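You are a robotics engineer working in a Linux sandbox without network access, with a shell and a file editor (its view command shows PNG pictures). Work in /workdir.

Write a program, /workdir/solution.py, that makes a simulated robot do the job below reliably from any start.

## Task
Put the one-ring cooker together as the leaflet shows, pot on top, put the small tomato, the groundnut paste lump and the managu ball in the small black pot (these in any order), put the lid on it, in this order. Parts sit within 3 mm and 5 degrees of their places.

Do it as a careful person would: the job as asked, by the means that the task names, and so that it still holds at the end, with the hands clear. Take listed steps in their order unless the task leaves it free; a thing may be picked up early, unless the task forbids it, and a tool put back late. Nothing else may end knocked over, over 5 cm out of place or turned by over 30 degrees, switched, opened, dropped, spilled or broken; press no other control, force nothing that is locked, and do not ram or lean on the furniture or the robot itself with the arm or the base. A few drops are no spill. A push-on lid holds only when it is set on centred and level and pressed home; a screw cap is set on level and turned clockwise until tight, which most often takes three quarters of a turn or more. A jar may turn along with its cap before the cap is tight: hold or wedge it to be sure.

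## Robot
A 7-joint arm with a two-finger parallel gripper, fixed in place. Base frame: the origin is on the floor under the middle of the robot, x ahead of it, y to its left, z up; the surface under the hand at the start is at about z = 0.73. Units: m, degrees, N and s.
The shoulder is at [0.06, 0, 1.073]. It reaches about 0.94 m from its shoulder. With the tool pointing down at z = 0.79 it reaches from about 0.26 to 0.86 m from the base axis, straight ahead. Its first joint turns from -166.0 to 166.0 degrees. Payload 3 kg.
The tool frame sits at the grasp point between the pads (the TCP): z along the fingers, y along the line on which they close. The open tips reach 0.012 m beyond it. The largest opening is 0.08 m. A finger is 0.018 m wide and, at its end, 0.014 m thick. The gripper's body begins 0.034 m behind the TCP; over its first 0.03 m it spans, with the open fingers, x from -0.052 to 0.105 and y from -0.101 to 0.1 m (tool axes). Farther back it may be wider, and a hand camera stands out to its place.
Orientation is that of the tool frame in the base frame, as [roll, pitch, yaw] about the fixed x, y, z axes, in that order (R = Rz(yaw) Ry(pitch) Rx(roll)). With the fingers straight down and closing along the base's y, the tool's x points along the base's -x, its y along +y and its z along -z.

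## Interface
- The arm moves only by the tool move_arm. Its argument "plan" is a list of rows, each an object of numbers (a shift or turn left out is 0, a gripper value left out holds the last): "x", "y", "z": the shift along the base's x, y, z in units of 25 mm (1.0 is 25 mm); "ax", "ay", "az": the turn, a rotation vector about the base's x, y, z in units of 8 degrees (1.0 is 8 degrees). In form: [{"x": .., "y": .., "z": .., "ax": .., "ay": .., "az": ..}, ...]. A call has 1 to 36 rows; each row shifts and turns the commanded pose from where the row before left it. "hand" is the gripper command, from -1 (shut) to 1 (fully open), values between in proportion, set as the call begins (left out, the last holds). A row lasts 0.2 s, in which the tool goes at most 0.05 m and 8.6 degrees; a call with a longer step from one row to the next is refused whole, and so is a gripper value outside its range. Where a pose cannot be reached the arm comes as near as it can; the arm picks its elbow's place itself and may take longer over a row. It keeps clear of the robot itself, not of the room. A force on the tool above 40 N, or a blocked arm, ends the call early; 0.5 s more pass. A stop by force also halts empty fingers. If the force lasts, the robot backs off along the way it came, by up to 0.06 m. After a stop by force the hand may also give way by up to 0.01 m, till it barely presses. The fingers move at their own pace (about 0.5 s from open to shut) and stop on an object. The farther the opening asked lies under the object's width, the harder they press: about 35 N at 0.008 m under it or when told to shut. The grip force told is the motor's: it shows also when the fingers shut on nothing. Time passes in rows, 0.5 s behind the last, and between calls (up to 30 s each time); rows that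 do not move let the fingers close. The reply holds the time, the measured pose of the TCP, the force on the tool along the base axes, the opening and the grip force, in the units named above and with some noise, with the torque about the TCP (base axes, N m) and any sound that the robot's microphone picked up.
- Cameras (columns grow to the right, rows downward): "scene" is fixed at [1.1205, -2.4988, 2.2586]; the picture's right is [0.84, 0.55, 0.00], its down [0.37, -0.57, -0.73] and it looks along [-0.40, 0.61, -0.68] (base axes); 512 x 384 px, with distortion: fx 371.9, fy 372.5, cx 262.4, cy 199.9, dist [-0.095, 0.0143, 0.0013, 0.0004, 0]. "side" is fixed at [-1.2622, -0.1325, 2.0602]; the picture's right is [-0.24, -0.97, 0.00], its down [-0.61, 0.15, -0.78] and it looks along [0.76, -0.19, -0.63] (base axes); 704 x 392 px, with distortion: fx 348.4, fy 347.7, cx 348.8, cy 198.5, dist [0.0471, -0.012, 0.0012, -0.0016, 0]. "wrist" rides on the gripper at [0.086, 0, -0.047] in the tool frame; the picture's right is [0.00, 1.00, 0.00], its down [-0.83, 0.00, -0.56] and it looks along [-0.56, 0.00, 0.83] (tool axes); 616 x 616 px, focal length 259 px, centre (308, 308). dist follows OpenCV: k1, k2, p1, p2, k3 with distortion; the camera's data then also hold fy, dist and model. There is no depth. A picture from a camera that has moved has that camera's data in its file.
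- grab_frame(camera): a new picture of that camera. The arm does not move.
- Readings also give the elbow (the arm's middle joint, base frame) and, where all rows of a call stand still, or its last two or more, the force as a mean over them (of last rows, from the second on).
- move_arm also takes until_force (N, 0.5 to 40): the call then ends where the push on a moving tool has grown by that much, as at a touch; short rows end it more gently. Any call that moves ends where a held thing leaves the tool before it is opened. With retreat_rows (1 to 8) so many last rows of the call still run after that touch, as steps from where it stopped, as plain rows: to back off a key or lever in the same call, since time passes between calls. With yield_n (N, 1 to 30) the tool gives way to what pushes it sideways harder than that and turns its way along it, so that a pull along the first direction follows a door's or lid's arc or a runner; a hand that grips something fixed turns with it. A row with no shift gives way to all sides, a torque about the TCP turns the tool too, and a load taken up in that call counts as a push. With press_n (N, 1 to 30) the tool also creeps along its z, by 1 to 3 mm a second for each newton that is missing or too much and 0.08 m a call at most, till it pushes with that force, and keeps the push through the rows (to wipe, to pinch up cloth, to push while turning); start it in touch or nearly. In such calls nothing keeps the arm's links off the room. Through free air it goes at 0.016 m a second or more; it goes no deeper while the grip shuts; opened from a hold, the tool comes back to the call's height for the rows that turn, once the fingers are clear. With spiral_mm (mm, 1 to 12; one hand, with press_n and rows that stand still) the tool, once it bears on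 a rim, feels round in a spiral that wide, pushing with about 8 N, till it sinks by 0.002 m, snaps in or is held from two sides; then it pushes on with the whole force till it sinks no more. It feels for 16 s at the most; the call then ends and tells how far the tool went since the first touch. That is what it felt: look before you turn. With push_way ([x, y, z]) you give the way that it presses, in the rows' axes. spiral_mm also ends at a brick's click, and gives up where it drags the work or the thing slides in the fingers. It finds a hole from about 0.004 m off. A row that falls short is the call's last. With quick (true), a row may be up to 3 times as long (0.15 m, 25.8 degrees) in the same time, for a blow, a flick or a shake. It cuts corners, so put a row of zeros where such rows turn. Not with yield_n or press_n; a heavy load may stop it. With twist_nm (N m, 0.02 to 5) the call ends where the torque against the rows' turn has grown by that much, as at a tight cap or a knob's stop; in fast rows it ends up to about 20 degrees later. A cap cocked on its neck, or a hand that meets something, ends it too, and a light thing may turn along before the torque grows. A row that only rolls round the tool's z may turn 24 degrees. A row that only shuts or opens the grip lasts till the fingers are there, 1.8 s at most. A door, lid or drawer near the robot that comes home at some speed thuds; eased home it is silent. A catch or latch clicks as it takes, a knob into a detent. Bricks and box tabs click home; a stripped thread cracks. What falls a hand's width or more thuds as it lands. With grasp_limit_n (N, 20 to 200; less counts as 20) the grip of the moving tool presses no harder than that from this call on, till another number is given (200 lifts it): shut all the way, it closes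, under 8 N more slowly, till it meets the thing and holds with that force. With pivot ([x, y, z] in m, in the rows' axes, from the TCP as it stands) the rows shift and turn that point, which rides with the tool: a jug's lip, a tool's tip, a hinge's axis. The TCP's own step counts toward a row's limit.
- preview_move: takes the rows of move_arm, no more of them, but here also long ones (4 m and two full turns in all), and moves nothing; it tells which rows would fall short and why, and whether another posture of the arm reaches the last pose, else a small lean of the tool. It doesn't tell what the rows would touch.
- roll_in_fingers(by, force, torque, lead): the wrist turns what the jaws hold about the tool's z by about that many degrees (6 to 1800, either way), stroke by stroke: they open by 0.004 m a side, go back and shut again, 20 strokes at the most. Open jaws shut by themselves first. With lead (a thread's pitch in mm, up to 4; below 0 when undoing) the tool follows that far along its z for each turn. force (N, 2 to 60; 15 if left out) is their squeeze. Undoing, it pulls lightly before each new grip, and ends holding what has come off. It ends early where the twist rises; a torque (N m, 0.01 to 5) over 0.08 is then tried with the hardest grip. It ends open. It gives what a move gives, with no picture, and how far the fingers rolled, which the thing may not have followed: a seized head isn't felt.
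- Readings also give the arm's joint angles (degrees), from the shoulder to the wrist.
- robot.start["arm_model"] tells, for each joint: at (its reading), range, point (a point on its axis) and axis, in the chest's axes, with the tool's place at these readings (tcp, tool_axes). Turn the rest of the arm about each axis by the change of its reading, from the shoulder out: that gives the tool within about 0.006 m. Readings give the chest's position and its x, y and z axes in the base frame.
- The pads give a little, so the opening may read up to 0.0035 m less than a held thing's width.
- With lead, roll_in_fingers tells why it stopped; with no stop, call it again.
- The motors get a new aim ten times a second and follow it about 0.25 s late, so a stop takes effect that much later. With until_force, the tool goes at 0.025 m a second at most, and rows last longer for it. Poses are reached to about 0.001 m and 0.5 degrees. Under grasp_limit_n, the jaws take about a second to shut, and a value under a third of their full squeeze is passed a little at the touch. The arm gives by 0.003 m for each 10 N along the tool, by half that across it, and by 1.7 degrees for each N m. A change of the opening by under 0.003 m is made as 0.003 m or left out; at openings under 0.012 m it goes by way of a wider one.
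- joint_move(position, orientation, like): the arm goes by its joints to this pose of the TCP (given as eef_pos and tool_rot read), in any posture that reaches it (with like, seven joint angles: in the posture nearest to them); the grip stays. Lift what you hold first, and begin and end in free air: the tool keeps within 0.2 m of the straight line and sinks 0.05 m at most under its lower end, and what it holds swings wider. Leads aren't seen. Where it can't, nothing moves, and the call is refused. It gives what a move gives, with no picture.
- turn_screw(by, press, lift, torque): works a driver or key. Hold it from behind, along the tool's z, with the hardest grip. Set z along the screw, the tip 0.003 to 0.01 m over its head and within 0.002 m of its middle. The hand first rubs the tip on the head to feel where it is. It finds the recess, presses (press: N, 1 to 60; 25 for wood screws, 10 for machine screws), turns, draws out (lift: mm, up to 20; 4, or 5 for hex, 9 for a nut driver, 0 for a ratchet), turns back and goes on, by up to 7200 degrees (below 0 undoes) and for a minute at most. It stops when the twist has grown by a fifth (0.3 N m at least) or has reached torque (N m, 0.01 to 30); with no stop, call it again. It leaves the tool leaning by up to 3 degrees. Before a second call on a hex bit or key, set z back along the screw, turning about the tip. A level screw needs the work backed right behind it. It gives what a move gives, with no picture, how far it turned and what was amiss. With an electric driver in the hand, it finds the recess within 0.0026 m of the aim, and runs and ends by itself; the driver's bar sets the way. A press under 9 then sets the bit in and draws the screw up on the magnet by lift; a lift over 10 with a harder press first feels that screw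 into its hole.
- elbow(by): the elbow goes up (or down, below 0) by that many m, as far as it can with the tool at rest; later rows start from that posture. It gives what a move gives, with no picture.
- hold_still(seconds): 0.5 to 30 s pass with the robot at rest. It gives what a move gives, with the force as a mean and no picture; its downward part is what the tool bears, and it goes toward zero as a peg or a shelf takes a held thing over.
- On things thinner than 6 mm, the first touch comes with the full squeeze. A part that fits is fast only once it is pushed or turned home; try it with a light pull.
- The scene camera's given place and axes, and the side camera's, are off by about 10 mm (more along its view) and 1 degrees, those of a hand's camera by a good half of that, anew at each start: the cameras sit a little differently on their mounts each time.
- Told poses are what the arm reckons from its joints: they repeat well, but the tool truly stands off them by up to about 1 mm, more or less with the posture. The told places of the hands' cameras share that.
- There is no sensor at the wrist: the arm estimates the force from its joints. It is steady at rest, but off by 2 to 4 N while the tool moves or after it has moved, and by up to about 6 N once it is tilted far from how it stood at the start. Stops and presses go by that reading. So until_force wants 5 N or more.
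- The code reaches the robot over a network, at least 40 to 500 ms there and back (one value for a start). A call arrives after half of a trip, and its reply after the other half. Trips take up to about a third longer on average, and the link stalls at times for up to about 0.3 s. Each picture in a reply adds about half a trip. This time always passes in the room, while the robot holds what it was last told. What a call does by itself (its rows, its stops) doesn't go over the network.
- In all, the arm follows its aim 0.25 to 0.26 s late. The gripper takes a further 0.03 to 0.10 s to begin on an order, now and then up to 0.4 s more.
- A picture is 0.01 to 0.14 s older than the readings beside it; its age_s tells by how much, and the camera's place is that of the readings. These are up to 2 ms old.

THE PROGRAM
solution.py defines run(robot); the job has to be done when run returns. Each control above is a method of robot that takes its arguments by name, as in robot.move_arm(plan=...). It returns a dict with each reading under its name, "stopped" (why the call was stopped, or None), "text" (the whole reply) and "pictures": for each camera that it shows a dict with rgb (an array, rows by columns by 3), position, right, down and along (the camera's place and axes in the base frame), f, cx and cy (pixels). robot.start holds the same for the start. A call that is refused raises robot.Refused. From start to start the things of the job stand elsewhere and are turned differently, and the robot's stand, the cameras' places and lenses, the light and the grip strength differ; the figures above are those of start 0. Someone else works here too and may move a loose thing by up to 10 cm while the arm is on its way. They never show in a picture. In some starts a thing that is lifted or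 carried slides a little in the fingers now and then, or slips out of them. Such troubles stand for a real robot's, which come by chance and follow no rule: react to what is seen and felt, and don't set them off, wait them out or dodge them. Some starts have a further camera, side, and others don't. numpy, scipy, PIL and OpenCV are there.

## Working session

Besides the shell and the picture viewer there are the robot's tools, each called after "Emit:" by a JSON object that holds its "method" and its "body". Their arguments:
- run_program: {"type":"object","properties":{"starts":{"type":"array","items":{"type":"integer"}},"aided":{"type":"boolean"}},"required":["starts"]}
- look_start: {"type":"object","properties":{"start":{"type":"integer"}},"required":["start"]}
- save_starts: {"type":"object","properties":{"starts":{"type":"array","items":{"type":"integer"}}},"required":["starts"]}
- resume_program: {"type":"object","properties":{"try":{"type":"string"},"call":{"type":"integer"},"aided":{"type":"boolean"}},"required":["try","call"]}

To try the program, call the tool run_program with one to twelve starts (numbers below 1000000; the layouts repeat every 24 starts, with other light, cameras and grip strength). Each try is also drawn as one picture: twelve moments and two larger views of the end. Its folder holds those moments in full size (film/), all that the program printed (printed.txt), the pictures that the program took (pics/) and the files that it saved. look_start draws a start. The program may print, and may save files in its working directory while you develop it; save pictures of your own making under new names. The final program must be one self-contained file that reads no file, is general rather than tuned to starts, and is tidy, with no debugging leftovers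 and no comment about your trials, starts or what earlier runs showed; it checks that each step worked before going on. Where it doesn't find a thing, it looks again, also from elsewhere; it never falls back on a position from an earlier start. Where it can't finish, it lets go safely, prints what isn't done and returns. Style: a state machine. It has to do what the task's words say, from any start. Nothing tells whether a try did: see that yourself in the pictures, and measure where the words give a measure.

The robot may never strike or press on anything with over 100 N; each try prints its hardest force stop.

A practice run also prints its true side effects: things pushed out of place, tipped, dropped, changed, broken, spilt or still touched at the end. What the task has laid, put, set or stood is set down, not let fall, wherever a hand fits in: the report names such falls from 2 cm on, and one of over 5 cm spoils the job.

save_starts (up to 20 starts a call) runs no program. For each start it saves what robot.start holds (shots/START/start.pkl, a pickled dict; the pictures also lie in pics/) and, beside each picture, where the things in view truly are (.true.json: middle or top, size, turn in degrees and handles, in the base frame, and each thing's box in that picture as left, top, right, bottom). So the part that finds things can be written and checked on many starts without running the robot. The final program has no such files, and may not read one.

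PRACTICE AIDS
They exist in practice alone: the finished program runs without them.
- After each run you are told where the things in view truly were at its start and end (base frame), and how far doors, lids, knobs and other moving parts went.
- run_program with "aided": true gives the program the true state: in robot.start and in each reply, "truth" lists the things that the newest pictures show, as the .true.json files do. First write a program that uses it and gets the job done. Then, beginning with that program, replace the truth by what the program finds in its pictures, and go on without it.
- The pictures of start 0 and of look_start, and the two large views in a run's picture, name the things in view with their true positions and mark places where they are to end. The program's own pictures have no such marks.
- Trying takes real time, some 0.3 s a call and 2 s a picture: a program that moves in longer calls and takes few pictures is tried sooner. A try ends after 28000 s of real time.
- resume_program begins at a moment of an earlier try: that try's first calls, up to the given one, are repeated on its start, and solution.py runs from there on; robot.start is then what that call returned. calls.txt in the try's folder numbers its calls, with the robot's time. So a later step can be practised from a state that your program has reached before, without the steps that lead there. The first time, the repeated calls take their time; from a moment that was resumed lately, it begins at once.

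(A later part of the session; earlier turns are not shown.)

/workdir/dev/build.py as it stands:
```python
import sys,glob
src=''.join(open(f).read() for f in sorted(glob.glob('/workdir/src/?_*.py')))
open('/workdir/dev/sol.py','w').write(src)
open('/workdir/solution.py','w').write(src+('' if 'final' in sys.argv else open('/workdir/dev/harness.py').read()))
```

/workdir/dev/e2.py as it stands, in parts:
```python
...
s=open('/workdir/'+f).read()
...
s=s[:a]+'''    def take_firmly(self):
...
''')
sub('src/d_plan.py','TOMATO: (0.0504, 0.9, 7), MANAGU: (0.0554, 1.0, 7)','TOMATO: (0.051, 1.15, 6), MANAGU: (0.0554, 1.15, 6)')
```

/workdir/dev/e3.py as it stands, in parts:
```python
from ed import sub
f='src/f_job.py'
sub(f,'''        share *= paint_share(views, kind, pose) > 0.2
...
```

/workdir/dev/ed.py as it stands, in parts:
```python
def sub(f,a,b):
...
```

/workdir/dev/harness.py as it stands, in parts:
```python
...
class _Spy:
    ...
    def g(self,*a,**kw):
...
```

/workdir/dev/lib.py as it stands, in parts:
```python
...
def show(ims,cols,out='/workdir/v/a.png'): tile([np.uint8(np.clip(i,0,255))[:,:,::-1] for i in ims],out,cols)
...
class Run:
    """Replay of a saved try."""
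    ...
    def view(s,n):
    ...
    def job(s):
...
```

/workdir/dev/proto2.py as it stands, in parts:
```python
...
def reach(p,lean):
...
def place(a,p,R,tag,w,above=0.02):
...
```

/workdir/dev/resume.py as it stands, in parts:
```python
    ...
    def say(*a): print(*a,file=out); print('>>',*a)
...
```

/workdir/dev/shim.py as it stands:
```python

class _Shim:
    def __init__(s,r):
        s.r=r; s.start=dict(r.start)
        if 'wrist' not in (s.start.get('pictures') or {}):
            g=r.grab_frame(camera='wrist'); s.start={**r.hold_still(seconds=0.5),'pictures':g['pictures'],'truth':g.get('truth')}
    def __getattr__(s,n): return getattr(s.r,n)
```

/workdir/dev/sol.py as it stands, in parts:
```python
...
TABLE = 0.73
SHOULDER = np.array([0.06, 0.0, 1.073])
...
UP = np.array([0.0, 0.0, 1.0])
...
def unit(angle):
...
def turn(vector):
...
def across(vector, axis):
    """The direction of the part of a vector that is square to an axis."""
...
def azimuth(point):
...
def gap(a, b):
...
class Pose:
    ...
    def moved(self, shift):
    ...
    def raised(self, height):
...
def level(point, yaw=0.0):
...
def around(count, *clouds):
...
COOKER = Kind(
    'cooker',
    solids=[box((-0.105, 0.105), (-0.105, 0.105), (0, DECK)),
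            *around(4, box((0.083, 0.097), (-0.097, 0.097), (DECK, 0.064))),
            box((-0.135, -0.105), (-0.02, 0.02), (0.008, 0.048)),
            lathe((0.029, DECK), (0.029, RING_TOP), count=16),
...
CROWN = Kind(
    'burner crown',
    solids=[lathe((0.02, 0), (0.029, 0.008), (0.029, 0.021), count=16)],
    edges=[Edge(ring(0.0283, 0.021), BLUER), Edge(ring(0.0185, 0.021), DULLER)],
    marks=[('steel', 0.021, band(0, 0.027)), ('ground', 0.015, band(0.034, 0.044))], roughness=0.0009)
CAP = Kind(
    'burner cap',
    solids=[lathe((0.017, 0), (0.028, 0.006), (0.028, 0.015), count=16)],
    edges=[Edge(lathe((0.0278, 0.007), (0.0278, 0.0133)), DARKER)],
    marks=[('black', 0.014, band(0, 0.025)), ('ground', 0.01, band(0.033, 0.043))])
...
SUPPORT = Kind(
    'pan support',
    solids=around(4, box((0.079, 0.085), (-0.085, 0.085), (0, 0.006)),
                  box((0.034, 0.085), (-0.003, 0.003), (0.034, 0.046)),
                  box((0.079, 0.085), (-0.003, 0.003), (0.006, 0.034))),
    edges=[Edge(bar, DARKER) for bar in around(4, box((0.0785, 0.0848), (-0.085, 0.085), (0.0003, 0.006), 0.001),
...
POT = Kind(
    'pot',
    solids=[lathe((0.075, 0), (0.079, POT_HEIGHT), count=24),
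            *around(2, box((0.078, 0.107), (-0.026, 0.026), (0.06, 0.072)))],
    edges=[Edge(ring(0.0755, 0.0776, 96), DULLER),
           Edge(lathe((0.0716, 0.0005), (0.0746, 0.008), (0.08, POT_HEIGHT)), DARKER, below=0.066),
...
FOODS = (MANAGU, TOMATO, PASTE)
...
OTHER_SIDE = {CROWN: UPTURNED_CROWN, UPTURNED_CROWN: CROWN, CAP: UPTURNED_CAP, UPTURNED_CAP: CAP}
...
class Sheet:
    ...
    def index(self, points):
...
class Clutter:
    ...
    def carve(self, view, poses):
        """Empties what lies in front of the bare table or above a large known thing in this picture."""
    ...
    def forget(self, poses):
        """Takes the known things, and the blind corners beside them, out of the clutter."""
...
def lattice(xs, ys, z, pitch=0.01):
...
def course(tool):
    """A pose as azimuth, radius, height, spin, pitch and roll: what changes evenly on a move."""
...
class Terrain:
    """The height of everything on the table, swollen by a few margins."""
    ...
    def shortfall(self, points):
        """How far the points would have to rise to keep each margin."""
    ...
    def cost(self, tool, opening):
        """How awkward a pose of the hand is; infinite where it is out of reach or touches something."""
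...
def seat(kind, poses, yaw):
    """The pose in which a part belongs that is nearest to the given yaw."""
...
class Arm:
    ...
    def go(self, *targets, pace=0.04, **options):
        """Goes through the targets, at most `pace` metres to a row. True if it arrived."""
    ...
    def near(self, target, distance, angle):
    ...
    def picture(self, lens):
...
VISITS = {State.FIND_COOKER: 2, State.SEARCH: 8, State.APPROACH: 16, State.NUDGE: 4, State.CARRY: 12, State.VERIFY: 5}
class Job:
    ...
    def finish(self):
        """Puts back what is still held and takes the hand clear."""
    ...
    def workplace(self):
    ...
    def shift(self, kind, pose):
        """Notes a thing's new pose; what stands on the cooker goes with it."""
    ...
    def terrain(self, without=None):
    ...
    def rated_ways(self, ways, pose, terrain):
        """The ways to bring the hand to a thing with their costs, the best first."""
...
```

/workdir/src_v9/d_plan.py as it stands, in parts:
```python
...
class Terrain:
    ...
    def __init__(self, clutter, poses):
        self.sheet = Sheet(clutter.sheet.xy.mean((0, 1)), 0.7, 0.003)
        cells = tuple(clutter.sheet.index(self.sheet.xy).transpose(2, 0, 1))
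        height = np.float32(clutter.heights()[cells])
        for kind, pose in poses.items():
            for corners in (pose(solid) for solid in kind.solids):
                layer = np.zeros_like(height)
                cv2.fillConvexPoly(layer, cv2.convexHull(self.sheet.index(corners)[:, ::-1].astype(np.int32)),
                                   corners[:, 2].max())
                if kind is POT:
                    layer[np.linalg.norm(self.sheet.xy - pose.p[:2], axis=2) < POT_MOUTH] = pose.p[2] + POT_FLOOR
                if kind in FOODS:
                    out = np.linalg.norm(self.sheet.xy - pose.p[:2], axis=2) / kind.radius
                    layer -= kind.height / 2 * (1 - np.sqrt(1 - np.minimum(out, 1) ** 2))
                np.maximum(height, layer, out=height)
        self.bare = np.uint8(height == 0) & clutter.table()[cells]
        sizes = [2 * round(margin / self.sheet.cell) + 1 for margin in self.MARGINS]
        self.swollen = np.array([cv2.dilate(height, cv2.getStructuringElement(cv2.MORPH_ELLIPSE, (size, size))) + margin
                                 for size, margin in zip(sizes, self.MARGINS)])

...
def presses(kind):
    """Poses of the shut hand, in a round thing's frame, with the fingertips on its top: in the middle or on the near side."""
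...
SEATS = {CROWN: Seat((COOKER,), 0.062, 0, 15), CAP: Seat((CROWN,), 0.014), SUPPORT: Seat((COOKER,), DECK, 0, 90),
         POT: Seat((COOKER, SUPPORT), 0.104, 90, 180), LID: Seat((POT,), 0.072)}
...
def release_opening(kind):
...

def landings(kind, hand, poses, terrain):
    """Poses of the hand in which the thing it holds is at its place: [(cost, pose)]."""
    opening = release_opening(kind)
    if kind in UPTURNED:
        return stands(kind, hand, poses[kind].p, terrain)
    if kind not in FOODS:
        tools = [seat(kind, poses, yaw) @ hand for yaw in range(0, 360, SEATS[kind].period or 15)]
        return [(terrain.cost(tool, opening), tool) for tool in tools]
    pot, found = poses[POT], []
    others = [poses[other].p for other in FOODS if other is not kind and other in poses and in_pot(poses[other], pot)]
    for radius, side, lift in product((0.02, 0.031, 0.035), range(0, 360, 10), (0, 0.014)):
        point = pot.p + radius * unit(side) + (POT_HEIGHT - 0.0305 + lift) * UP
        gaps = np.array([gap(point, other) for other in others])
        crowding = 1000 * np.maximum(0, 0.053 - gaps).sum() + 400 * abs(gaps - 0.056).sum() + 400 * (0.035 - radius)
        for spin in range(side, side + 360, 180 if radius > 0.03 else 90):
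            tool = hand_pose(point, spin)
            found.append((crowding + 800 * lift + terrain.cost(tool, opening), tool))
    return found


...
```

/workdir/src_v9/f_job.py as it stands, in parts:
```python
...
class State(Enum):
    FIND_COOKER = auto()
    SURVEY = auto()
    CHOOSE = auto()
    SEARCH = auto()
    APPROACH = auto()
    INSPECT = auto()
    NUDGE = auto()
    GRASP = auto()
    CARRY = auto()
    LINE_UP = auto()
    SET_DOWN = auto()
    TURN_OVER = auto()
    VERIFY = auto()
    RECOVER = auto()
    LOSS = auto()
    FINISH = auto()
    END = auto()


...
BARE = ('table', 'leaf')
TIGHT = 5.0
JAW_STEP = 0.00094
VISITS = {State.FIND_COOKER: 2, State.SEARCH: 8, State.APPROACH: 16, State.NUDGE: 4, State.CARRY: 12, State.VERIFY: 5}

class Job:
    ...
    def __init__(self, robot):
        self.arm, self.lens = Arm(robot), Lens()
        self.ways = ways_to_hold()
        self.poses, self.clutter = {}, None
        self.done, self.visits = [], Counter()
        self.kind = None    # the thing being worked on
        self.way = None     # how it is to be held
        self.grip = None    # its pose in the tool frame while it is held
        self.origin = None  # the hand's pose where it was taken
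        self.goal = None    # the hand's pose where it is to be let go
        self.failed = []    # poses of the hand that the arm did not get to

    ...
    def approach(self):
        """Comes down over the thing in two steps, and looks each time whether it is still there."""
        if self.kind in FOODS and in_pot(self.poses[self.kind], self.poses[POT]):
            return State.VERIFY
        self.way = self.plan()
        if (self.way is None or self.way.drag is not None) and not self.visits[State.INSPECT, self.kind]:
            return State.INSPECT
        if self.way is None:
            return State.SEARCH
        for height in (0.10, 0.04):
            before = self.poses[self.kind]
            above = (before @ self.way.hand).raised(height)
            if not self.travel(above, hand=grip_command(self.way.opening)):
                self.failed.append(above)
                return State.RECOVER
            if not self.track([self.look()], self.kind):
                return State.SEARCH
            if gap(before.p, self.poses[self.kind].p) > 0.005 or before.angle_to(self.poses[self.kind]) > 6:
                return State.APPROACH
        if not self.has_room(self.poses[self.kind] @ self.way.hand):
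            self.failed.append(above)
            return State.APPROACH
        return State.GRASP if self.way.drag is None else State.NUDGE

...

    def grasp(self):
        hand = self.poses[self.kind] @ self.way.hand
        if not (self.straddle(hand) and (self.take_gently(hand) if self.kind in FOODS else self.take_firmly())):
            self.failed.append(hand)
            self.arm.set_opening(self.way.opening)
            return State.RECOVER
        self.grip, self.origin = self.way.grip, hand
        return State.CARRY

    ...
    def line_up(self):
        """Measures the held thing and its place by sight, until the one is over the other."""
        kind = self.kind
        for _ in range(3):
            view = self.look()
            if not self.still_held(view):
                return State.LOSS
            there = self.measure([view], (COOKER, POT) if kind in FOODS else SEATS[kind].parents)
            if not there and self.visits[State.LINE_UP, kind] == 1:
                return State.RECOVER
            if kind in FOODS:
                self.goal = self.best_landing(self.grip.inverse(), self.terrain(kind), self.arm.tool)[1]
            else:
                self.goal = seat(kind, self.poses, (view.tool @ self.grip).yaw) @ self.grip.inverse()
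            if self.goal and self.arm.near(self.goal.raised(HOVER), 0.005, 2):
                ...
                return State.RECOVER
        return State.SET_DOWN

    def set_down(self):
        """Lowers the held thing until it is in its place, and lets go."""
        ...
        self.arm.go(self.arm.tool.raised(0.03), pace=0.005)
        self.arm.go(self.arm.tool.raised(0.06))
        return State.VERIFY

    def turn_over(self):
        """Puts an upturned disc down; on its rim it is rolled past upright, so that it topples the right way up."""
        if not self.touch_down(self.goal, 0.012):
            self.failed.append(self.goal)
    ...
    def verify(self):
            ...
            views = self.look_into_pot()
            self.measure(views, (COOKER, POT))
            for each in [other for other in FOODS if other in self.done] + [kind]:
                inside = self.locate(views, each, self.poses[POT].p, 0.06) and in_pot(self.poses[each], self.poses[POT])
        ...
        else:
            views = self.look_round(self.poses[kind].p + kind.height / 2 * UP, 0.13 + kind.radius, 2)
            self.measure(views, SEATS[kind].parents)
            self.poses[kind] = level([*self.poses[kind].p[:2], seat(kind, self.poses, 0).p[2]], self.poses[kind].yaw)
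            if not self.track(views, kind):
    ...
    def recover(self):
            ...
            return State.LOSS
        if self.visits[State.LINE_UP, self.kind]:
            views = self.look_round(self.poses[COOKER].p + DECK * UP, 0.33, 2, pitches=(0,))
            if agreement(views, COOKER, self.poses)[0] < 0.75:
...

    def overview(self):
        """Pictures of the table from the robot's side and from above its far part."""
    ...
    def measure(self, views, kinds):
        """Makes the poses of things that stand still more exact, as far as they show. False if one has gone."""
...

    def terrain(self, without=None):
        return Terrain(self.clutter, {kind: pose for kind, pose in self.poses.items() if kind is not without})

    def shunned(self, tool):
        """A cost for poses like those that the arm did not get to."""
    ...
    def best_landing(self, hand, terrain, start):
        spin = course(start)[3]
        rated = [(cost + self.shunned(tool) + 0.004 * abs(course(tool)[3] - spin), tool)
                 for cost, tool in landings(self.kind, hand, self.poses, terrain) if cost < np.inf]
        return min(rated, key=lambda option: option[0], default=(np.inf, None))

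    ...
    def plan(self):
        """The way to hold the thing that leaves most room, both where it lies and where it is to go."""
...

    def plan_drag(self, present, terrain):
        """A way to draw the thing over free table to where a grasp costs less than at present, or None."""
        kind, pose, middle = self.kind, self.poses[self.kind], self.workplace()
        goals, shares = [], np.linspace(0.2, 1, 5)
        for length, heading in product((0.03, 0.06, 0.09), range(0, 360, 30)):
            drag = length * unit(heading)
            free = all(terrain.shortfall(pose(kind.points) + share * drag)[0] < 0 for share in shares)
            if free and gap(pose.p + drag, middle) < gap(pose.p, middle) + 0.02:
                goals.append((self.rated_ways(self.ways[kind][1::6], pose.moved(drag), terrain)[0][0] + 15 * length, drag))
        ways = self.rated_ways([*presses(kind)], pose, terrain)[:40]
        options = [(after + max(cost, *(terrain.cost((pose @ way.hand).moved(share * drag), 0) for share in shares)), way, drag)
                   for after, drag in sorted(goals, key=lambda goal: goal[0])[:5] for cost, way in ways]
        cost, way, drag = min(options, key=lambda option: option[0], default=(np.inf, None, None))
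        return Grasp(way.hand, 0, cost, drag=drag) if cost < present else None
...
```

```bash
cd /workdir/dev; cat > t_rake.py <<'E'
from lib import *
BARS=np.vstack(around(4,lattice((0.082,0.082),(-0.082,0.082),0,0.005)))
def scene(name,xy):
    r=Run(name); j=r.job()
    j.poses[CROWN]=seat(CROWN,j.poses,0); j.done=[CROWN]; j.kind=CAP
    if name=='98:181':
        for n in r.pics[11:22]: j.clutter.carve(r.view(n),j.poses)
    j.shift(CAP,level([*xy,TABLE])); j.clutter.forget({CAP:j.poses[CAP]})
    return j
def goals(j,terrain,free_terrain):
    kind,pose,middle=j.kind,j.poses[j.kind],j.workplace(); out=[]; shares=np.linspace(0.2,1,5)
    for length, heading in product((0.03, 0.06, 0.09,0.12), range(0, 360, 15)):
        drag = length * unit(heading)
        free = all(terrain.shortfall(pose(kind.points) + share * drag)[0] < 0 for share in shares)
        if free and gap(pose.p + drag, middle) < gap(pose.p, middle) + 0.02:
            out.append((j.rated_ways(j.ways[kind][1::6], pose.moved(drag), terrain)[0][0] + 15 * length, drag,length,heading))
    return sorted(out,key=lambda g:g[0])
if __name__=='__main__':
  for name,xy in (('98:181',(0.8112,0.552)),('67:133',(0.7868,0.5391)),('27:110',(0.9607,0.1776))):
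    try: j=scene(name,xy)
    except Exception as e: print(name,'ERR',e); continue
    t=j.terrain(CAP); p=j.poses[CAP]
    t2=Terrain(j.clutter,{k:v for k,v in j.poses.items() if k not in (CAP,SUPPORT)})
    G=[g for g in goals(j,t,t2) if g[0]<np.inf]
    print(name,'az',azimuth(p.p),[(round(g[0],1),g[2],g[3]) for g in G])
    for after,drag,length,heading in G[:4]:
        for skew,tilt in product((-30,-15,0,15,30),(0,10,18)):
            C=level(p.p-0.053*unit(heading+skew)+0.002*UP,heading+skew)@Pose(np.zeros(3),turn([0,-tilt,0]))
            S=C@level([0.116,0,0],45)
            short=np.max([t2.shortfall(S(BARS)+s*drag) for s in np.linspace(0,1,5)],axis=0)
            if short[0]>0: continue
            best=min((w.cost+max(t2.cost(S@w.hand,0.006),t2.cost((S@w.hand).moved(drag),0.006)),i) for i,w in enumerate(j.ways[SUPPORT]))
            print('  ',length,heading,skew,tilt,(short>0).sum(),round(best[0],2),np.round(course(S@j.ways[SUPPORT][best[1]].hand),2) if best[0]<99 else '')
E
python3 t_rake.py
```

```text
98:181 az 36.3093492019567 [(np.float64(2.3), 0.12, 240), (np.float64(2.5), 0.12, 255), (np.float64(2.8), 0.09, 225), (np.float64(2.9), 0.12, 225), (np.float64(2.9), 0.09, 255), (np.float64(2.9), 0.09, 240), (np.float64(3.6), 0.12, 270), (np.float64(3.8), 0.06, 240), (np.float64(4.0), 0.09, 270), (np.float64(4.6), 0.06, 225), (np.float64(6.2), 0.06, 255), (np.float64(7.7), 0.12, 195), (np.float64(7.7), 0.06, 210), (np.float64(8.6), 0.09, 210), (np.float64(10.1), 0.09, 195)]
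   0.12 240 15 18 2 inf 
   0.12 240 30 18 2 3.27 [ 33.5    0.86   0.82 228.22  15.8  -12.79]
   0.12 255 0 18 3 inf 
   0.09 225 30 0 2 1.52 [ 33.97   0.84   0.77 210.    15.    -0.  ]
   0.09 225 30 10 2 1.16 [ 34.39   0.84   0.8  211.8   21.78  -7.23]
   0.09 225 30 18 2 inf 
   0.12 225 30 0 2 5.97 [ 33.97   0.84   0.77 210.    15.    -0.  ]
   0.12 225 30 10 2 1.18 [ 34.39   0.84   0.8  211.8   21.78  -7.23]
   0.12 225 30 18 2 inf 
67:133 az 36.56597769637408 [(np.float64(2.1), 0.09, 255), (np.float64(2.2), 0.12, 255), (np.float64(2.2), 0.09, 240), (np.float64(2.4), 0.06, 240), (np.float64(2.4), 0.09, 270), (np.float64(2.5), 0.12, 270), (np.float64(2.8), 0.06, 255), (np.float64(2.8), 0.09, 225), (np.float64(3.0), 0.12, 240), (np.float64(3.7), 0.09, 285), (np.float64(3.9), 0.06, 270), (np.float64(4.0), 0.06, 225), (np.float64(4.4), 0.12, 285), (np.float64(5.1), 0.03, 240), (np.float64(5.5), 0.03, 255), (np.float64(5.9), 0.12, 180), (np.float64(6.0), 0.03, 225), (np.float64(6.2), 0.06, 285), (np.float64(7.3), 0.09, 195), (np.float64(8.5), 0.06, 210), (np.float64(9.7), 0.06, 195), (np.float64(12.4), 0.03, 210)]
   0.09 255 -15 0 3 2.57 [ 36.     0.8    0.77 195.     8.    -0.  ]
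   0.09 255 -15 10 3 1.25 [ 36.3    0.81   0.8  196.36  14.82  -7.13]
   0.09 255 0 18 2 1.35 [ 35.08   0.82   0.82 213.22  15.8  -12.79]
   0.09 255 15 18 2 2.17 [ 33.69   0.83   0.82 228.22  15.8  -12.79]
   0.09 255 30 18 2 inf 
   0.09 240 0 0 3 2.57 [ 36.     0.8    0.77 195.     8.    -0.  ]
   0.09 240 0 10 3 1.25 [ 36.3    0.81   0.8  196.36  14.82  -7.13]
   0.09 240 15 10 3 1.04 [ 34.61   0.82   0.8  211.36  14.82  -7.13]
   0.09 240 15 18 2 1.28 [ 35.08   0.82   0.82 213.22  15.8  -12.79]
   0.09 240 30 18 1 2.1 [ 33.69   0.83   0.82 228.22  15.8  -12.79]
   0.06 240 0 0 3 2.57 [ 36.     0.8    0.77 195.     8.    -0.  ]
   0.06 240 0 10 3 1.25 [ 36.3    0.81   0.8  196.36  14.82  -7.13]
   0.06 240 15 0 1 0.9 [34.17  0.81  0.77 30.   -8.    0.  ]
   0.06 240 15 10 1 0.98 [ 34.61   0.82   0.8  211.36  14.82  -7.13]
   0.06 240 15 18 2 1.23 [ 35.08   0.82   0.82 213.22  15.8  -12.79]
   0.06 240 30 0 1 2.58 [ 32.56   0.82   0.77 225.     8.     0.  ]
   0.06 240 30 10 1 1.81 [ 33.09   0.83   0.8  226.36  14.82  -7.13]
   0.06 240 30 18 1 2.05 [ 33.69   0.83   0.82 228.22  15.8  -12.79]
27:110 az 11.15448725505428 [(np.float64(2.2), 0.12, 180), (np.float64(3.5), 0.09, 180), (np.float64(4.3), 0.09, 165), (np.float64(5.6), 0.12, 165)]
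```

```bash
cd /workdir/dev; cat > t_rake2.py <<'E'
from t_rake import *
ims=[]
for name,xy in (('98:181',(0.8112,0.552)),('27:110',(0.9607,0.1776))):
    j=scene(name,xy); t=j.terrain(); i,k=t.sheet.index(np.array(xy)); H=70
    h=t.swollen[0][i-H:i+H,k-H:k+H]; g=np.uint8(np.clip((h-TABLE)/0.12,0,1)*200+55*(h>0.1))
    im=cv2.resize(cv2.applyColorMap(g,cv2.COLORMAP_JET)[::-1,::-1,::-1],(616,616),interpolation=cv2.INTER_NEAREST); ims.append(im)
r=Run('27:110'); print(r.pics)
ims+= [r.view(n).rgb for n in (r.pics[4],r.pics[-3])]
show(ims,2)
E
python3 t_rake2.py
```

```text
[3, 5, 7, 9, 11, 13, 15, 17, 19, 21, 26, 28, 33, 35, 43, 45, 48, 50, 51, 52, 53, 54, 55, 56, 57, 58]
```

View /workdir/v/a.png

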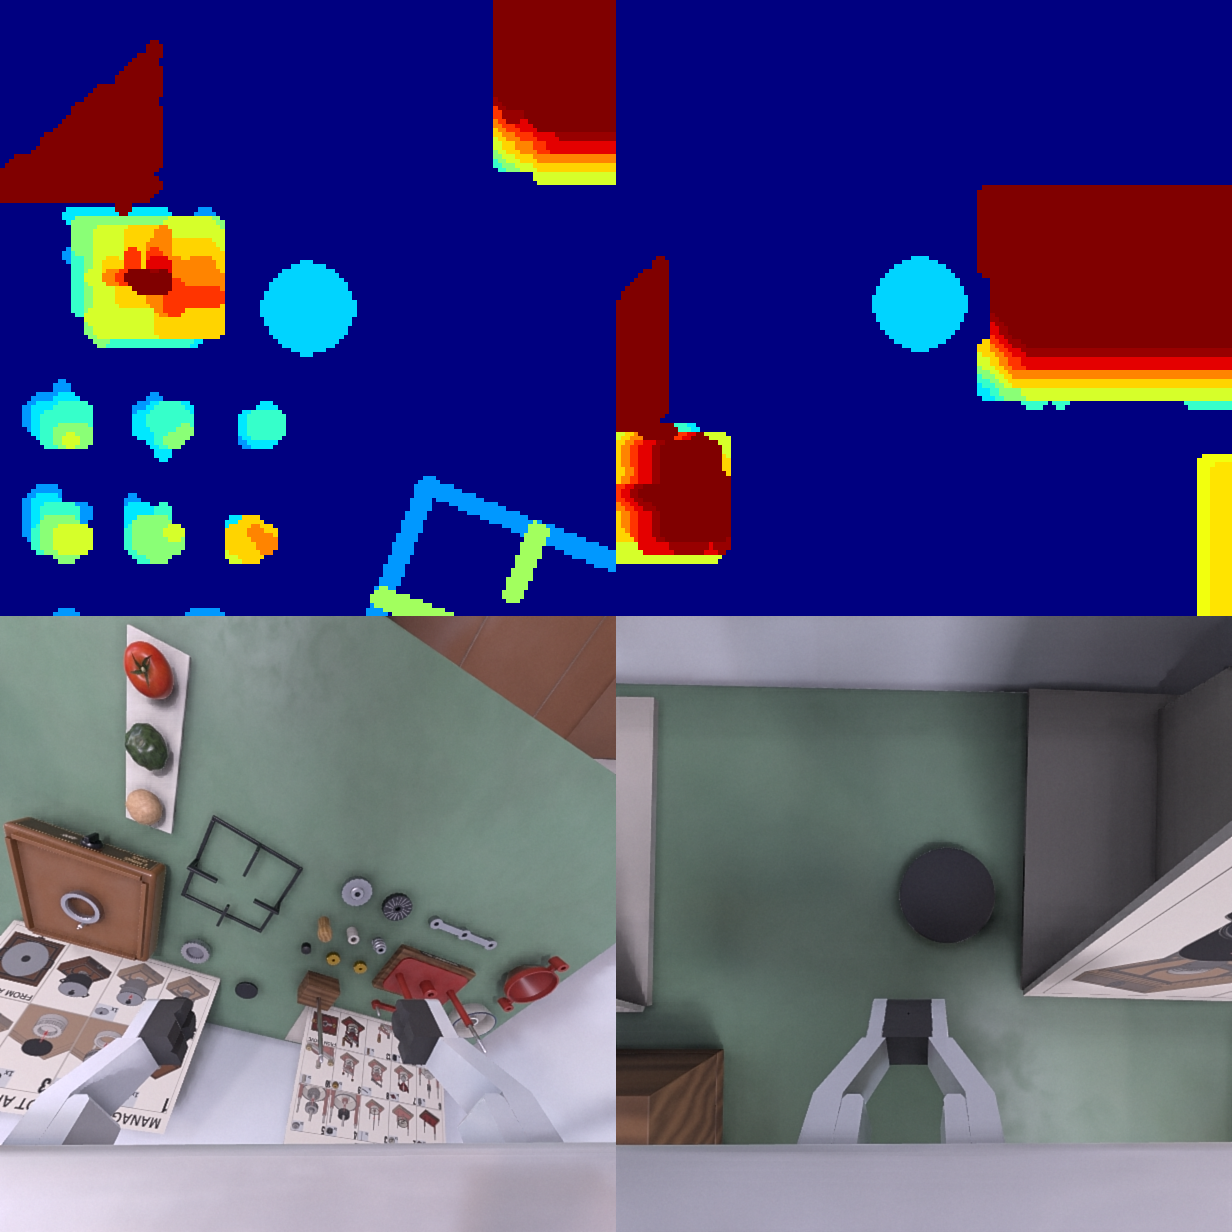

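```bash
cd /workdir/dev; sed -i 's/product((-30,-15,0,15,30),(0,10,18))/product(np.arange(-45,46,7.5),(0,10,18))/; s/G\[:4\]/G[:8]/; s/,(.67:133.,(0.7868,0.5391))//' t_rake.py; python3 t_rake.py | grep -v inf | cut -c1-150
```

```text
98:181 az 36.3093492019567 [(np.float64(2.3), 0.12, 240), (np.float64(2.5), 0.12, 255), (np.float64(2.8), 0.09, 225), (np.float64(2.9), 0.12, 225), (n
   0.12 240 22.5 18 2 2.79 [ 34.15   0.85   0.82 220.72  15.8  -12.79]
   0.12 240 30.0 18 2 3.27 [ 33.5    0.86   0.82 228.22  15.8  -12.79]
   0.09 225 22.5 0 2 1.08 [ 34.84   0.83   0.77 202.5   15.    -0.  ]
   0.09 225 22.5 10 2 1.49 [ 35.2    0.84   0.8  204.3   21.78  -7.23]
   0.09 225 30.0 0 2 1.52 [ 33.97   0.84   0.77 210.    15.    -0.  ]
   0.09 225 30.0 10 2 1.16 [ 34.39   0.84   0.8  211.8   21.78  -7.23]
   0.09 225 37.5 0 2 3.36 [ 33.15   0.84   0.77 217.5   15.     0.  ]
   0.09 225 37.5 10 2 1.66 [ 33.62   0.85   0.8  219.3   21.78  -7.23]
   0.09 225 37.5 18 2 2.79 [ 34.15   0.85   0.82 220.72  15.8  -12.79]
   0.09 225 45.0 0 2 4.25 [ 32.39   0.85   0.77 225.    22.    -0.  ]
   0.09 225 45.0 10 2 2.38 [ 32.91   0.85   0.8  226.8   21.78  -7.23]
   0.09 225 45.0 18 2 3.27 [ 33.5    0.86   0.82 228.22  15.8  -12.79]
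   0.12 225 22.5 0 2 2.58 [ 34.84   0.83   0.77 202.5   15.    -0.  ]
   0.12 225 22.5 10 2 1.49 [ 35.2    0.84   0.8  204.3   21.78  -7.23]
   0.12 225 30.0 0 2 5.97 [ 33.97   0.84   0.77 210.    15.    -0.  ]
   0.12 225 30.0 10 2 1.18 [ 34.39   0.84   0.8  211.8   21.78  -7.23]
   0.12 225 37.5 10 3 1.66 [ 33.62   0.85   0.8  219.3   21.78  -7.23]
   0.12 225 37.5 18 2 2.79 [ 34.15   0.85   0.82 220.72  15.8  -12.79]
   0.12 225 45.0 10 3 2.38 [ 32.91   0.85   0.8  226.8   21.78  -7.23]
   0.12 225 45.0 18 2 3.27 [ 33.5    0.86   0.82 228.22  15.8  -12.79]
   0.09 255 -7.5 0 2 5.68 [ 34.84   0.83   0.77 202.5   15.    -0.  ]
   0.09 255 -7.5 10 2 1.49 [ 35.2    0.84   0.8  204.3   21.78  -7.23]
   0.09 255 0.0 0 3 6.1 [ 33.97   0.84   0.77 210.    15.    -0.  ]
   0.09 255 0.0 10 2 1.31 [ 34.39   0.84   0.8  211.8   21.78  -7.23]
   0.09 240 7.5 0 2 2.6 [ 34.84   0.83   0.77 202.5   15.    -0.  ]
   0.09 240 7.5 10 2 1.49 [ 35.2    0.84   0.8  204.3   21.78  -7.23]
   0.09 240 15.0 0 2 3.03 [ 33.97   0.84   0.77 210.    15.    -0.  ]
   0.09 240 15.0 10 2 1.24 [ 34.39   0.84   0.8  211.8   21.78  -7.23]
   0.09 240 22.5 0 2 6.45 [ 33.15   0.84   0.77 217.5   15.     0.  ]
   0.09 240 22.5 10 2 1.66 [ 33.62   0.85   0.8  219.3   21.78  -7.23]
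   0.09 240 22.5 18 2 2.79 [ 34.15   0.85   0.82 220.72  15.8  -12.79]
   0.09 240 30.0 0 2 7.34 [ 32.39   0.85   0.77 225.    22.    -0.  ]
   0.09 240 30.0 10 2 2.38 [ 32.91   0.85   0.8  226.8   21.78  -7.23]
   0.09 240 30.0 18 2 3.27 [ 33.5    0.86   0.82 228.22  15.8  -12.79]
   0.06 240 7.5 0 2 0.55 [ 34.85   0.83   0.77 202.5   22.     0.  ]
   0.06 240 7.5 10 2 1.49 [ 35.2    0.84   0.8  204.3   21.78  -7.23]
   0.06 240 15.0 0 2 1.52 [ 33.97   0.84   0.77 210.    15.    -0.  ]
   0.06 240 15.0 10 2 1.19 [ 34.39   0.84   0.8  211.8   21.78  -7.23]
   0.06 240 22.5 0 2 2.07 [ 33.15   0.84   0.77 217.5   22.     0.  ]
   0.06 240 22.5 10 2 1.66 [ 33.62   0.85   0.8  219.3   21.78  -7.23]
   0.06 240 22.5 18 2 2.79 [ 34.15   0.85   0.82 220.72  15.8  -12.79]
   0.06 240 30.0 0 2 2.48 [ 32.39   0.85   0.77 225.    22.    -0.  ]
   0.06 240 30.0 10 2 2.38 [ 32.91   0.85   0.8  226.8   21.78  -7.23]
   0.06 240 30.0 18 2 3.27 [ 33.5    0.86   0.82 228.22  15.8  -12.79]
   0.06 240 37.5 0 2 5.17 [ 31.72   0.86   0.77 232.5   29.     0.  ]
27:110 az 11.15448725505428 [(np.float64(2.2), 0.12, 180), (np.float64(3.5), 0.09, 180), (np.float64(4.3), 0.09, 165), (np.float64(5.6), 0.12, 165)]
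```

```bash
cd /workdir/dev; cat > e1.py <<'E'
from ed import sub
sub('src/d_plan.py','''def landings(kind, hand, poses, terrain):''','''SUPPORT_FRAME = np.vstack(around(4, lattice((0.082, 0.082), (-0.082, 0.082), 0, 0.005)))


@dataclass
class Errand:
    """A disc beyond reach that the pan support is yet to draw by `drag`, and the place that the support goes back to."""
    disc: Kind
    drag: np.ndarray
    home: Pose

    def landings(self, hand, poses, terrain):
        """Poses of the hand with a corner of the support low behind the disc, or else with it at home: [(cost, pose)]."""
        if self.drag is None:
            tools = [self.home @ level(np.zeros(3), yaw) @ hand for yaw in range(0, 360, 90)]
            return [(terrain.cost(tool, release_opening(SUPPORT)), tool) for tool in tools]
        found, path = [], np.linspace(0, 1, 9)[:, None, None] * self.drag
        for skew, tilt in product(np.arange(-45, 46, 7.5), (0, 10, 18, 25)):
            heading = azimuth(SHOULDER + self.drag) + skew
            corner = Pose(poses[self.disc].p - 0.053 * unit(heading) + 0.003 * UP, turn(heading * UP) @ turn([0, -tilt, 0]))
            supports = [corner @ level([0.116, 0, 0], yaw) for yaw in range(45, 360, 90)]
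            touches = terrain.shortfall(np.vstack(supports[0](SUPPORT_FRAME) + path)) > 0
            cost = touches @ (0, 2, 1, 0.4) + 0.02 * abs(skew) + 0.04 * tilt
            found += [(cost + max(terrain.cost(tool, 0), terrain.cost(tool.moved(self.drag), 0)), tool)
                      for tool in (support @ hand for support in supports if not touches[0])]
        return found


def landings(kind, hand, poses, terrain):''')
f='src/f_job.py'
sub(f,'''    NUDGE = auto()
''','''    NUDGE = auto()
    BORROW = auto()
''')
sub(f,'''    SET_DOWN = auto()
''','''    RAKE = auto()
    SET_DOWN = auto()
''')
sub(f,'''VISITS = {State.FIND_COOKER: 2, State.SEARCH: 8, State.APPROACH: 16, State.NUDGE: 4, State.CARRY: 12, State.VERIFY: 5}''',
'''VISITS = {State.FIND_COOKER: 2, State.SEARCH: 8, State.APPROACH: 16, State.NUDGE: 4, State.BORROW: 3,
          State.CARRY: 12, State.VERIFY: 5}''')
sub(f,'''        self.failed = []    # poses''','''        self.errand = None  # what the pan support is borrowed for
        self.failed = []    # poses''')
sub(f,'''        if self.way is None:
            return State.SEARCH
''','''        if self.way is None:
            return State.BORROW if self.kind in OTHER_SIDE and SUPPORT in self.poses else State.SEARCH
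''')
sub(f,'''    def grasp(self):
''','''    def borrow(self):
        """Sends for the pan support as a rake, where a disc lies beyond the fingers' reach."""
        terrain, options = self.terrain(self.kind, SUPPORT), []
        for after, drag in self.drags(self.terrain(self.kind))[:8]:
            errand = Errand(self.kind, drag, self.poses[SUPPORT])
            options += [(after + way.cost + cost, errand) for way in self.ways[SUPPORT][:12]
                        for cost, _ in errand.landings(way.hand, self.poses, terrain)]
        cost, errand = min(options, key=lambda option: option[0], default=(np.inf, None))
        if cost == np.inf:
            return State.SEARCH
        self.kind, self.errand, self.failed = SUPPORT, errand, []
        return State.APPROACH

    def grasp(self):
''')
sub(f,'''            there = self.measure([view], (COOKER, POT) if kind in FOODS else SEATS[kind].parents)
''','''            there = self.measure([view], self.landmarks())
''')
sub(f,'''            if kind in FOODS:
                self.goal = self.best_landing(''','''            if kind in FOODS or self.errand:
                self.goal = self.best_landing(''')
sub(f,'''        return State.SET_DOWN

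    def set_down(self):''','''        return State.RAKE if self.errand and self.errand.drag is not None else State.SET_DOWN

    def rake(self):
        """Lowers a corner of the pan support behind the disc, draws the disc nearer and lifts the support off it."""
        disc, drag = self.errand.disc, self.errand.drag
        self.arm.go(self.goal, pace=0.003, until_force=6)
        if not self.arm.near(self.goal, 0.005, 3):
            self.failed.append(self.goal)
            return State.RECOVER
        outward = across(self.poses[disc].p - (self.goal @ self.grip).p, UP)
        self.arm.go(self.goal.moved(drag), pace=0.004, until_force=10)
        self.poses[disc] = self.poses[disc].moved((self.arm.tool.p - self.goal.p + 0.009 * outward) * [1, 1, 0])
        self.errand.drag, self.failed = None, []
        self.arm.go(self.arm.tool.moved(0.018 * outward), pace=0.004, until_force=10)
        return State.RECOVER

    def set_down(self):''')
sub(f,'''        self.arm.go(self.arm.tool.raised(0.06))
        return State.VERIFY
''','''        self.arm.go(self.arm.tool.raised(0.06))
        if self.errand:
            self.kind, self.errand = self.errand.disc, None
            return State.APPROACH
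        return State.VERIFY
''')
sub(f,'''        if self.visits[State.LINE_UP, self.kind]:
''','''        if self.visits[State.LINE_UP, self.kind] and not self.errand:
''')
sub(f,'''    def overview(self):''','''    def landmarks(self):
        """The things by which the held one is put in its place."""
        if self.errand:
            return (self.errand.disc,)
        return (COOKER, POT) if self.kind in FOODS else SEATS[self.kind].parents

    def overview(self):''')
sub(f,'''            self.measure(views, (COOKER, POT))
''','''            self.measure(views, self.landmarks())
''')
sub(f,'''            self.measure(views, SEATS[kind].parents)
''','''            self.measure(views, self.landmarks())
''')
sub(f,'''    def terrain(self, without=None):
        return Terrain(self.clutter, {kind: pose for kind, pose in self.poses.items() if kind is not without})''',
'''    def terrain(self, *without):
        return Terrain(self.clutter, {kind: pose for kind, pose in self.poses.items() if kind not in without})''')
sub(f,'''        spin = course(start)[3]
        rated = [(cost + self.shunned(tool) + 0.004 * abs(course(tool)[3] - spin), tool)
                 for cost, tool in landings(self.kind, hand, self.poses, terrain) if cost < np.inf]
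''','''        if self.errand:
            options = self.errand.landings(hand, self.poses, self.terrain(SUPPORT, self.errand.disc))
        else:
            options = landings(self.kind, hand, self.poses, terrain)
        spin = course(start)[3]
        rated = [(cost + self.shunned(tool) + 0.004 * abs(course(tool)[3] - spin), tool)
                 for cost, tool in options if cost < np.inf]
''')
sub(f,'''    def plan_drag(self, present, terrain):
        """A way to draw the thing over free table to where a grasp costs less than at present, or None."""
        kind, pose, middle = self.kind, self.poses[self.kind], self.workplace()
        goals, shares = [], np.linspace(0.2, 1, 5)
        for length, heading in product((0.03, 0.06, 0.09), range(0, 360, 30)):
            drag = length * unit(heading)
            free = all(terrain.shortfall(pose(kind.points) + share * drag)[0] < 0 for share in shares)
            if free and gap(pose.p + drag, middle) < gap(pose.p, middle) + 0.02:
                goals.append((self.rated_ways(self.ways[kind][1::6], pose.moved(drag), terrain)[0][0] + 15 * length, drag))
        ways = self.rated_ways([*presses(kind)], pose, terrain)[:40]
        options = [(after + max(cost, *(terrain.cost((pose @ way.hand).moved(share * drag), 0) for share in shares)), way, drag)
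                   for after, drag in sorted(goals, key=lambda goal: goal[0])[:5] for cost, way in ways]
''','''    def drags(self, terrain):
        """Shifts of the thing over free table, with the cost of a grasp after each: [(cost, shift)], the best first."""
        kind, pose, middle, found = self.kind, self.poses[self.kind], self.workplace(), []
        for length, heading in product((0.03, 0.06, 0.09), range(0, 360, 15)):
            drag = length * unit(heading)
            free = all(terrain.shortfall(pose(kind.points) + share * drag)[0] < 0 for share in ALONG)
            if free and gap(pose.p + drag, middle) < gap(pose.p, middle) + 0.02:
                cost = self.rated_ways(self.ways[kind][1::6], pose.moved(drag), terrain)[0][0]
                found.append((cost + 15 * length, drag))
        return sorted(found, key=lambda option: option[0])

    def plan_drag(self, present, terrain):
        """A way to draw the thing with the fingertips to where a grasp costs less than at present, or None."""
        pose, options = self.poses[self.kind], []
        ways = self.rated_ways([*presses(self.kind)], pose, terrain)[:40]
        for (after, drag), (cost, way) in product(self.drags(terrain)[:8], ways):
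            on_the_way = [terrain.cost((pose @ way.hand).moved(share * drag), 0) for share in ALONG]
            options.append((after + max(cost, *on_the_way), way, drag))
''')
sub(f,'''TIGHT = 5.0
''','''ALONG = np.linspace(0.2, 1, 5)
TIGHT = 5.0
''')
E
python3 e1.py; cat resume.py; python3 build.py; sed -n 95,112p ../runs/098_start181/log.txt | cut -c1-140; cat > t_rake3.py <<'E'
from t_rake import *
for name,xy in (('98:181',(0.8112,0.552)),('67:133',(0.7868,0.5391)),('27:110',(0.9607,0.1776))):
    j=scene(name,xy); t=time.time(); print(name,j.plan(),round(time.time()-t,1)); t=time.time(); s=j.borrow(); print(s,j.errand and j.errand.drag,round(time.time()-t,1))
    if j.errand:
        t=time.time(); w=j.plan(); c,tool=j.best_landing(w.hand,None,j.poses[SUPPORT]@w.hand); print(np.round(course(j.poses[SUPPORT]@w.hand),2),c,np.round(course(tool),2),(tool@w.grip).tilt,round(time.time()-t,1))
E
python3 t_rake3.py
```

```text
"""resume.py RUN ndone probe.py : solution.py = src + harness + embedded survey + probe"""
import sys,zlib,base64,subprocess
from vm import folder
subprocess.run(['python3','/workdir/dev/build.py'])
blob=base64.b64encode(zlib.compress(open(folder(sys.argv[1])+'/survey.pkl','rb').read())).decode()
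open('/workdir/solution.py','a').write(open('/workdir/dev/shim.py').read()+f'''
import zlib,base64
def resumed(robot):
    spy=_Spy(_Shim(robot)); j=Job(spy); K={{k.name:k for k in _NAMES.values()}}
    raw=zlib.decompress(base64.b64decode({blob!r})); open('survey.pkl','wb').write(raw)
    mp,mR,table,bias,P,bits,seen,centre=pickle.loads(raw)
    j.lens.mount=Pose(mp,mR); j.lens.table=table; j.lens.calibrated=True
    j.poses={{K[k]:Pose(*v) for k,v in P.items()}}; j.clutter=Clutter(centre)
    j.clutter.filled=np.unpackbits(bits)[:j.clutter.filled.size].reshape(j.clutter.filled.shape)>0; j.clutter.seen=seen
    for k in JOB[:{sys.argv[2]}]:
        if k not in FOODS: j.poses[k]=seat(k,j.poses,0)
        j.done.append(k)
    j.kind=JOB[{sys.argv[2]}]
    return j
def run(robot):
    out=sys.stdout; sys.stdout=open('log.txt','w',buffering=1); j=resumed(robot)
    def say(*a): print(*a,file=out); print('>>',*a)
    try: probe(j,say)
    except Exception: traceback.print_exc(file=out)
    pickle.dump(j.arm.robot.rec,open('rec.pkl','wb')); sys.stdout=out
def tru(j,k):
    j.arm.picture(j.lens); t=j.arm.robot.truth.get(k)
    return (t['centre'],t['tilt']) if k in j.arm.robot.fresh else None
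'''+open(sys.argv[3]).read())
== set_down burner crown -> VERIFY cpu0.0
  #54 124.9s n6  [0.7514, 0.179, 0.8872] s120 p-0.0 r-0.2 w0.0724 g0.1 F[-0.2, 0.6, 0.1]    
  #55 PIC
   locate burner cap False
  #56 128.8s n15  [0.7478, 0.1781, 0.8858] s45 p0.0 r0.2 w0.0724 g0.0 F[0.4, -0.1, 0.8]    
  #57 PIC
   measure cooker [0.7497, 0.1817, 0.73] y0.0 t0.0 0.98/699 c0.74 err[-0.3, 1.7, -0.0] dy0.0 tt0
   track burner crown True [0.7495, 0.181, 0.792] y-90.1 t0.0 0.94/249 c0.76 err[-0.5, 1.0, 0.5] dy-0.1 tt0
   seated burner crown True [-0.2 -0.7  0. ] [0.7495, 0.181, 0.792] y-90.1 t0.0
== verify burner crown -> CHOOSE cpu1.0
== choose burner cap -> APPROACH cpu0.0
   plan ([31.855, 0.869, 0.75, 210.0, 36.0, -0.0], 1.12, None) cpu0.4
  #58 136.2s n29 {'hand': 0.8} [0.7978, 0.4581, 0.8509] s178 p36.2 r0.0 w0.0724 g0.1 F[0.9, -1.9, 1.9]    
  #59 137.3s n0 {'by': 0.2} [0.7974, 0.458, 0.8508] s178 p36.2 r0.1 w0.0724 g0.0 F[0.9, -0.5, 2.1]   el7 
  #60 PIC
   locate burner cap True [0.8124, 0.5513, 0.73] y0.0 t0.0 0.88/91 c0.99 err[-0.6, 0.3, 0.5] dy7.0 tt0
   track burner cap True [0.8124, 0.5513, 0.73] y0.0 t0.0 0.88/91 c0.99 err[-0.6, 0.3, 0.5] dy7.0 tt0
== approach burner cap -> APPROACH cpu0.8
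98:181 None 1.1
State.APPROACH [-0.045      -0.07794229  0.        ] 2.7
[ 42.8    0.65   0.77 157.95  15.    -0.  ] 2.456965618891879 [ 34.84   0.83   0.77 202.5   15.     0.  ] 0.0 2.2
67:133 None 1.1
State.APPROACH [-0.03       -0.05196152  0.        ] 3.2
[37.07  0.63  0.77 67.83 -8.   -0.  ] 1.551338978289091 [34.17  0.81  0.77 30.   -8.   -0.  ] 0.0 2.1
27:110 None 0.9
State.SEARCH None 1.7
```

```bash
cd /workdir/dev; sed -n 55,60p ../runs/098_start181/calls.txt | cut -c1-120; cat > p_rake.py <<'E'

def probe(j,say):
    state=State.CHOOSE; n=len(j.done)
    while state is not State.END and len(j.done)==n:
        j.visits[state,j.kind]+=1
        if j.visits[state,j.kind]>VISITS.get(state,np.inf): state=State.FINISH
        state=getattr(j,state.name.lower())()
    say('done',len(j.done),{f'{s.name}:{k.name if k else ""}':n for (s,k),n in j.visits.items() if s in VISITS or s in(State.SEARCH,State.RECOVER,State.NUDGE)})
    j.finish(); j.arm.picture(j.lens)
E
python3 resume.py 98:181 1 p_rake.py
```

```text
55 124.9 s grab_frame
56 128.8 s move_arm
57 128.9 s grab_frame
58 136.2 s move_arm
59 137.3 s elbow
60 137.4 s grab_frame
```

Emit:
{"method": "resume_program", "body": {"try": "098_start181", "call": 56, "aided": true}}

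```text
start 181: the program ran to its end; ended at 263 s after 59 calls; force stops 0; side effects: none; picture: runs/099_start181/film.png
truly, at the start (base frame, m): burner crown middle [0.839, 0.365, 0.74], turned -79.0 degrees; little burner cap middle [0.801, 0.459, 0.737], turned -50.0 degrees; square pan support middle [0.583, 0.425, 0.753], turned -112.0 degrees; small black pot middle [0.505, -0.059, 0.769], turned -13.0 degrees; small tomato middle [0.427, 0.111, 0.757], turned 155.0 degrees; pot top [0.505, -0.059, 0.734], turned -13.0 degrees; groundnut paste lump middle [0.539, 0.224, 0.755], turned 45.0 degrees; managu ball middle [0.483, 0.167, 0.758], turned 45.0 degrees; steel pot lid middle [0.769, -0.092, 0.75], turned 114.0 degrees; prep board middle [0.483, 0.168, 0.734], turned 45.0 degrees
truly, at the end (base frame, m): burner crown middle [0.75, 0.18, 0.802], turned -165.0 degrees; little burner cap middle [0.75, 0.18, 0.813], turned -83.0 degrees; square pan support middle [0.584, 0.425, 0.753], turned -112.0 degrees; small black pot middle [0.505, -0.059, 0.769], turned -13.0 degrees; small tomato middle [0.427, 0.111, 0.757], turned 155.0 degrees; pot top [0.505, -0.059, 0.734], turned -13.0 degrees; groundnut paste lump middle [0.539, 0.224, 0.755], turned 45.0 degrees; managu ball middle [0.483, 0.167, 0.758], turned 45.0 degrees; steel pot lid middle [0.769, -0.092, 0.75], turned 114.0 degrees; prep board middle [0.483, 0.168, 0.734], turned 45.0 degrees; one-ring cooker middle [0.748, 0.18, 0.769], turned -90.0 degrees
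done 2 {'APPROACH:burner cap': 4, 'BORROW:burner cap': 1, 'APPROACH:pan support': 1, 'CARRY:pan support': 2, 'RECOVER:pan support': 1, 'CARRY:burner cap': 1, 'VERIFY:burner cap': 1}
```

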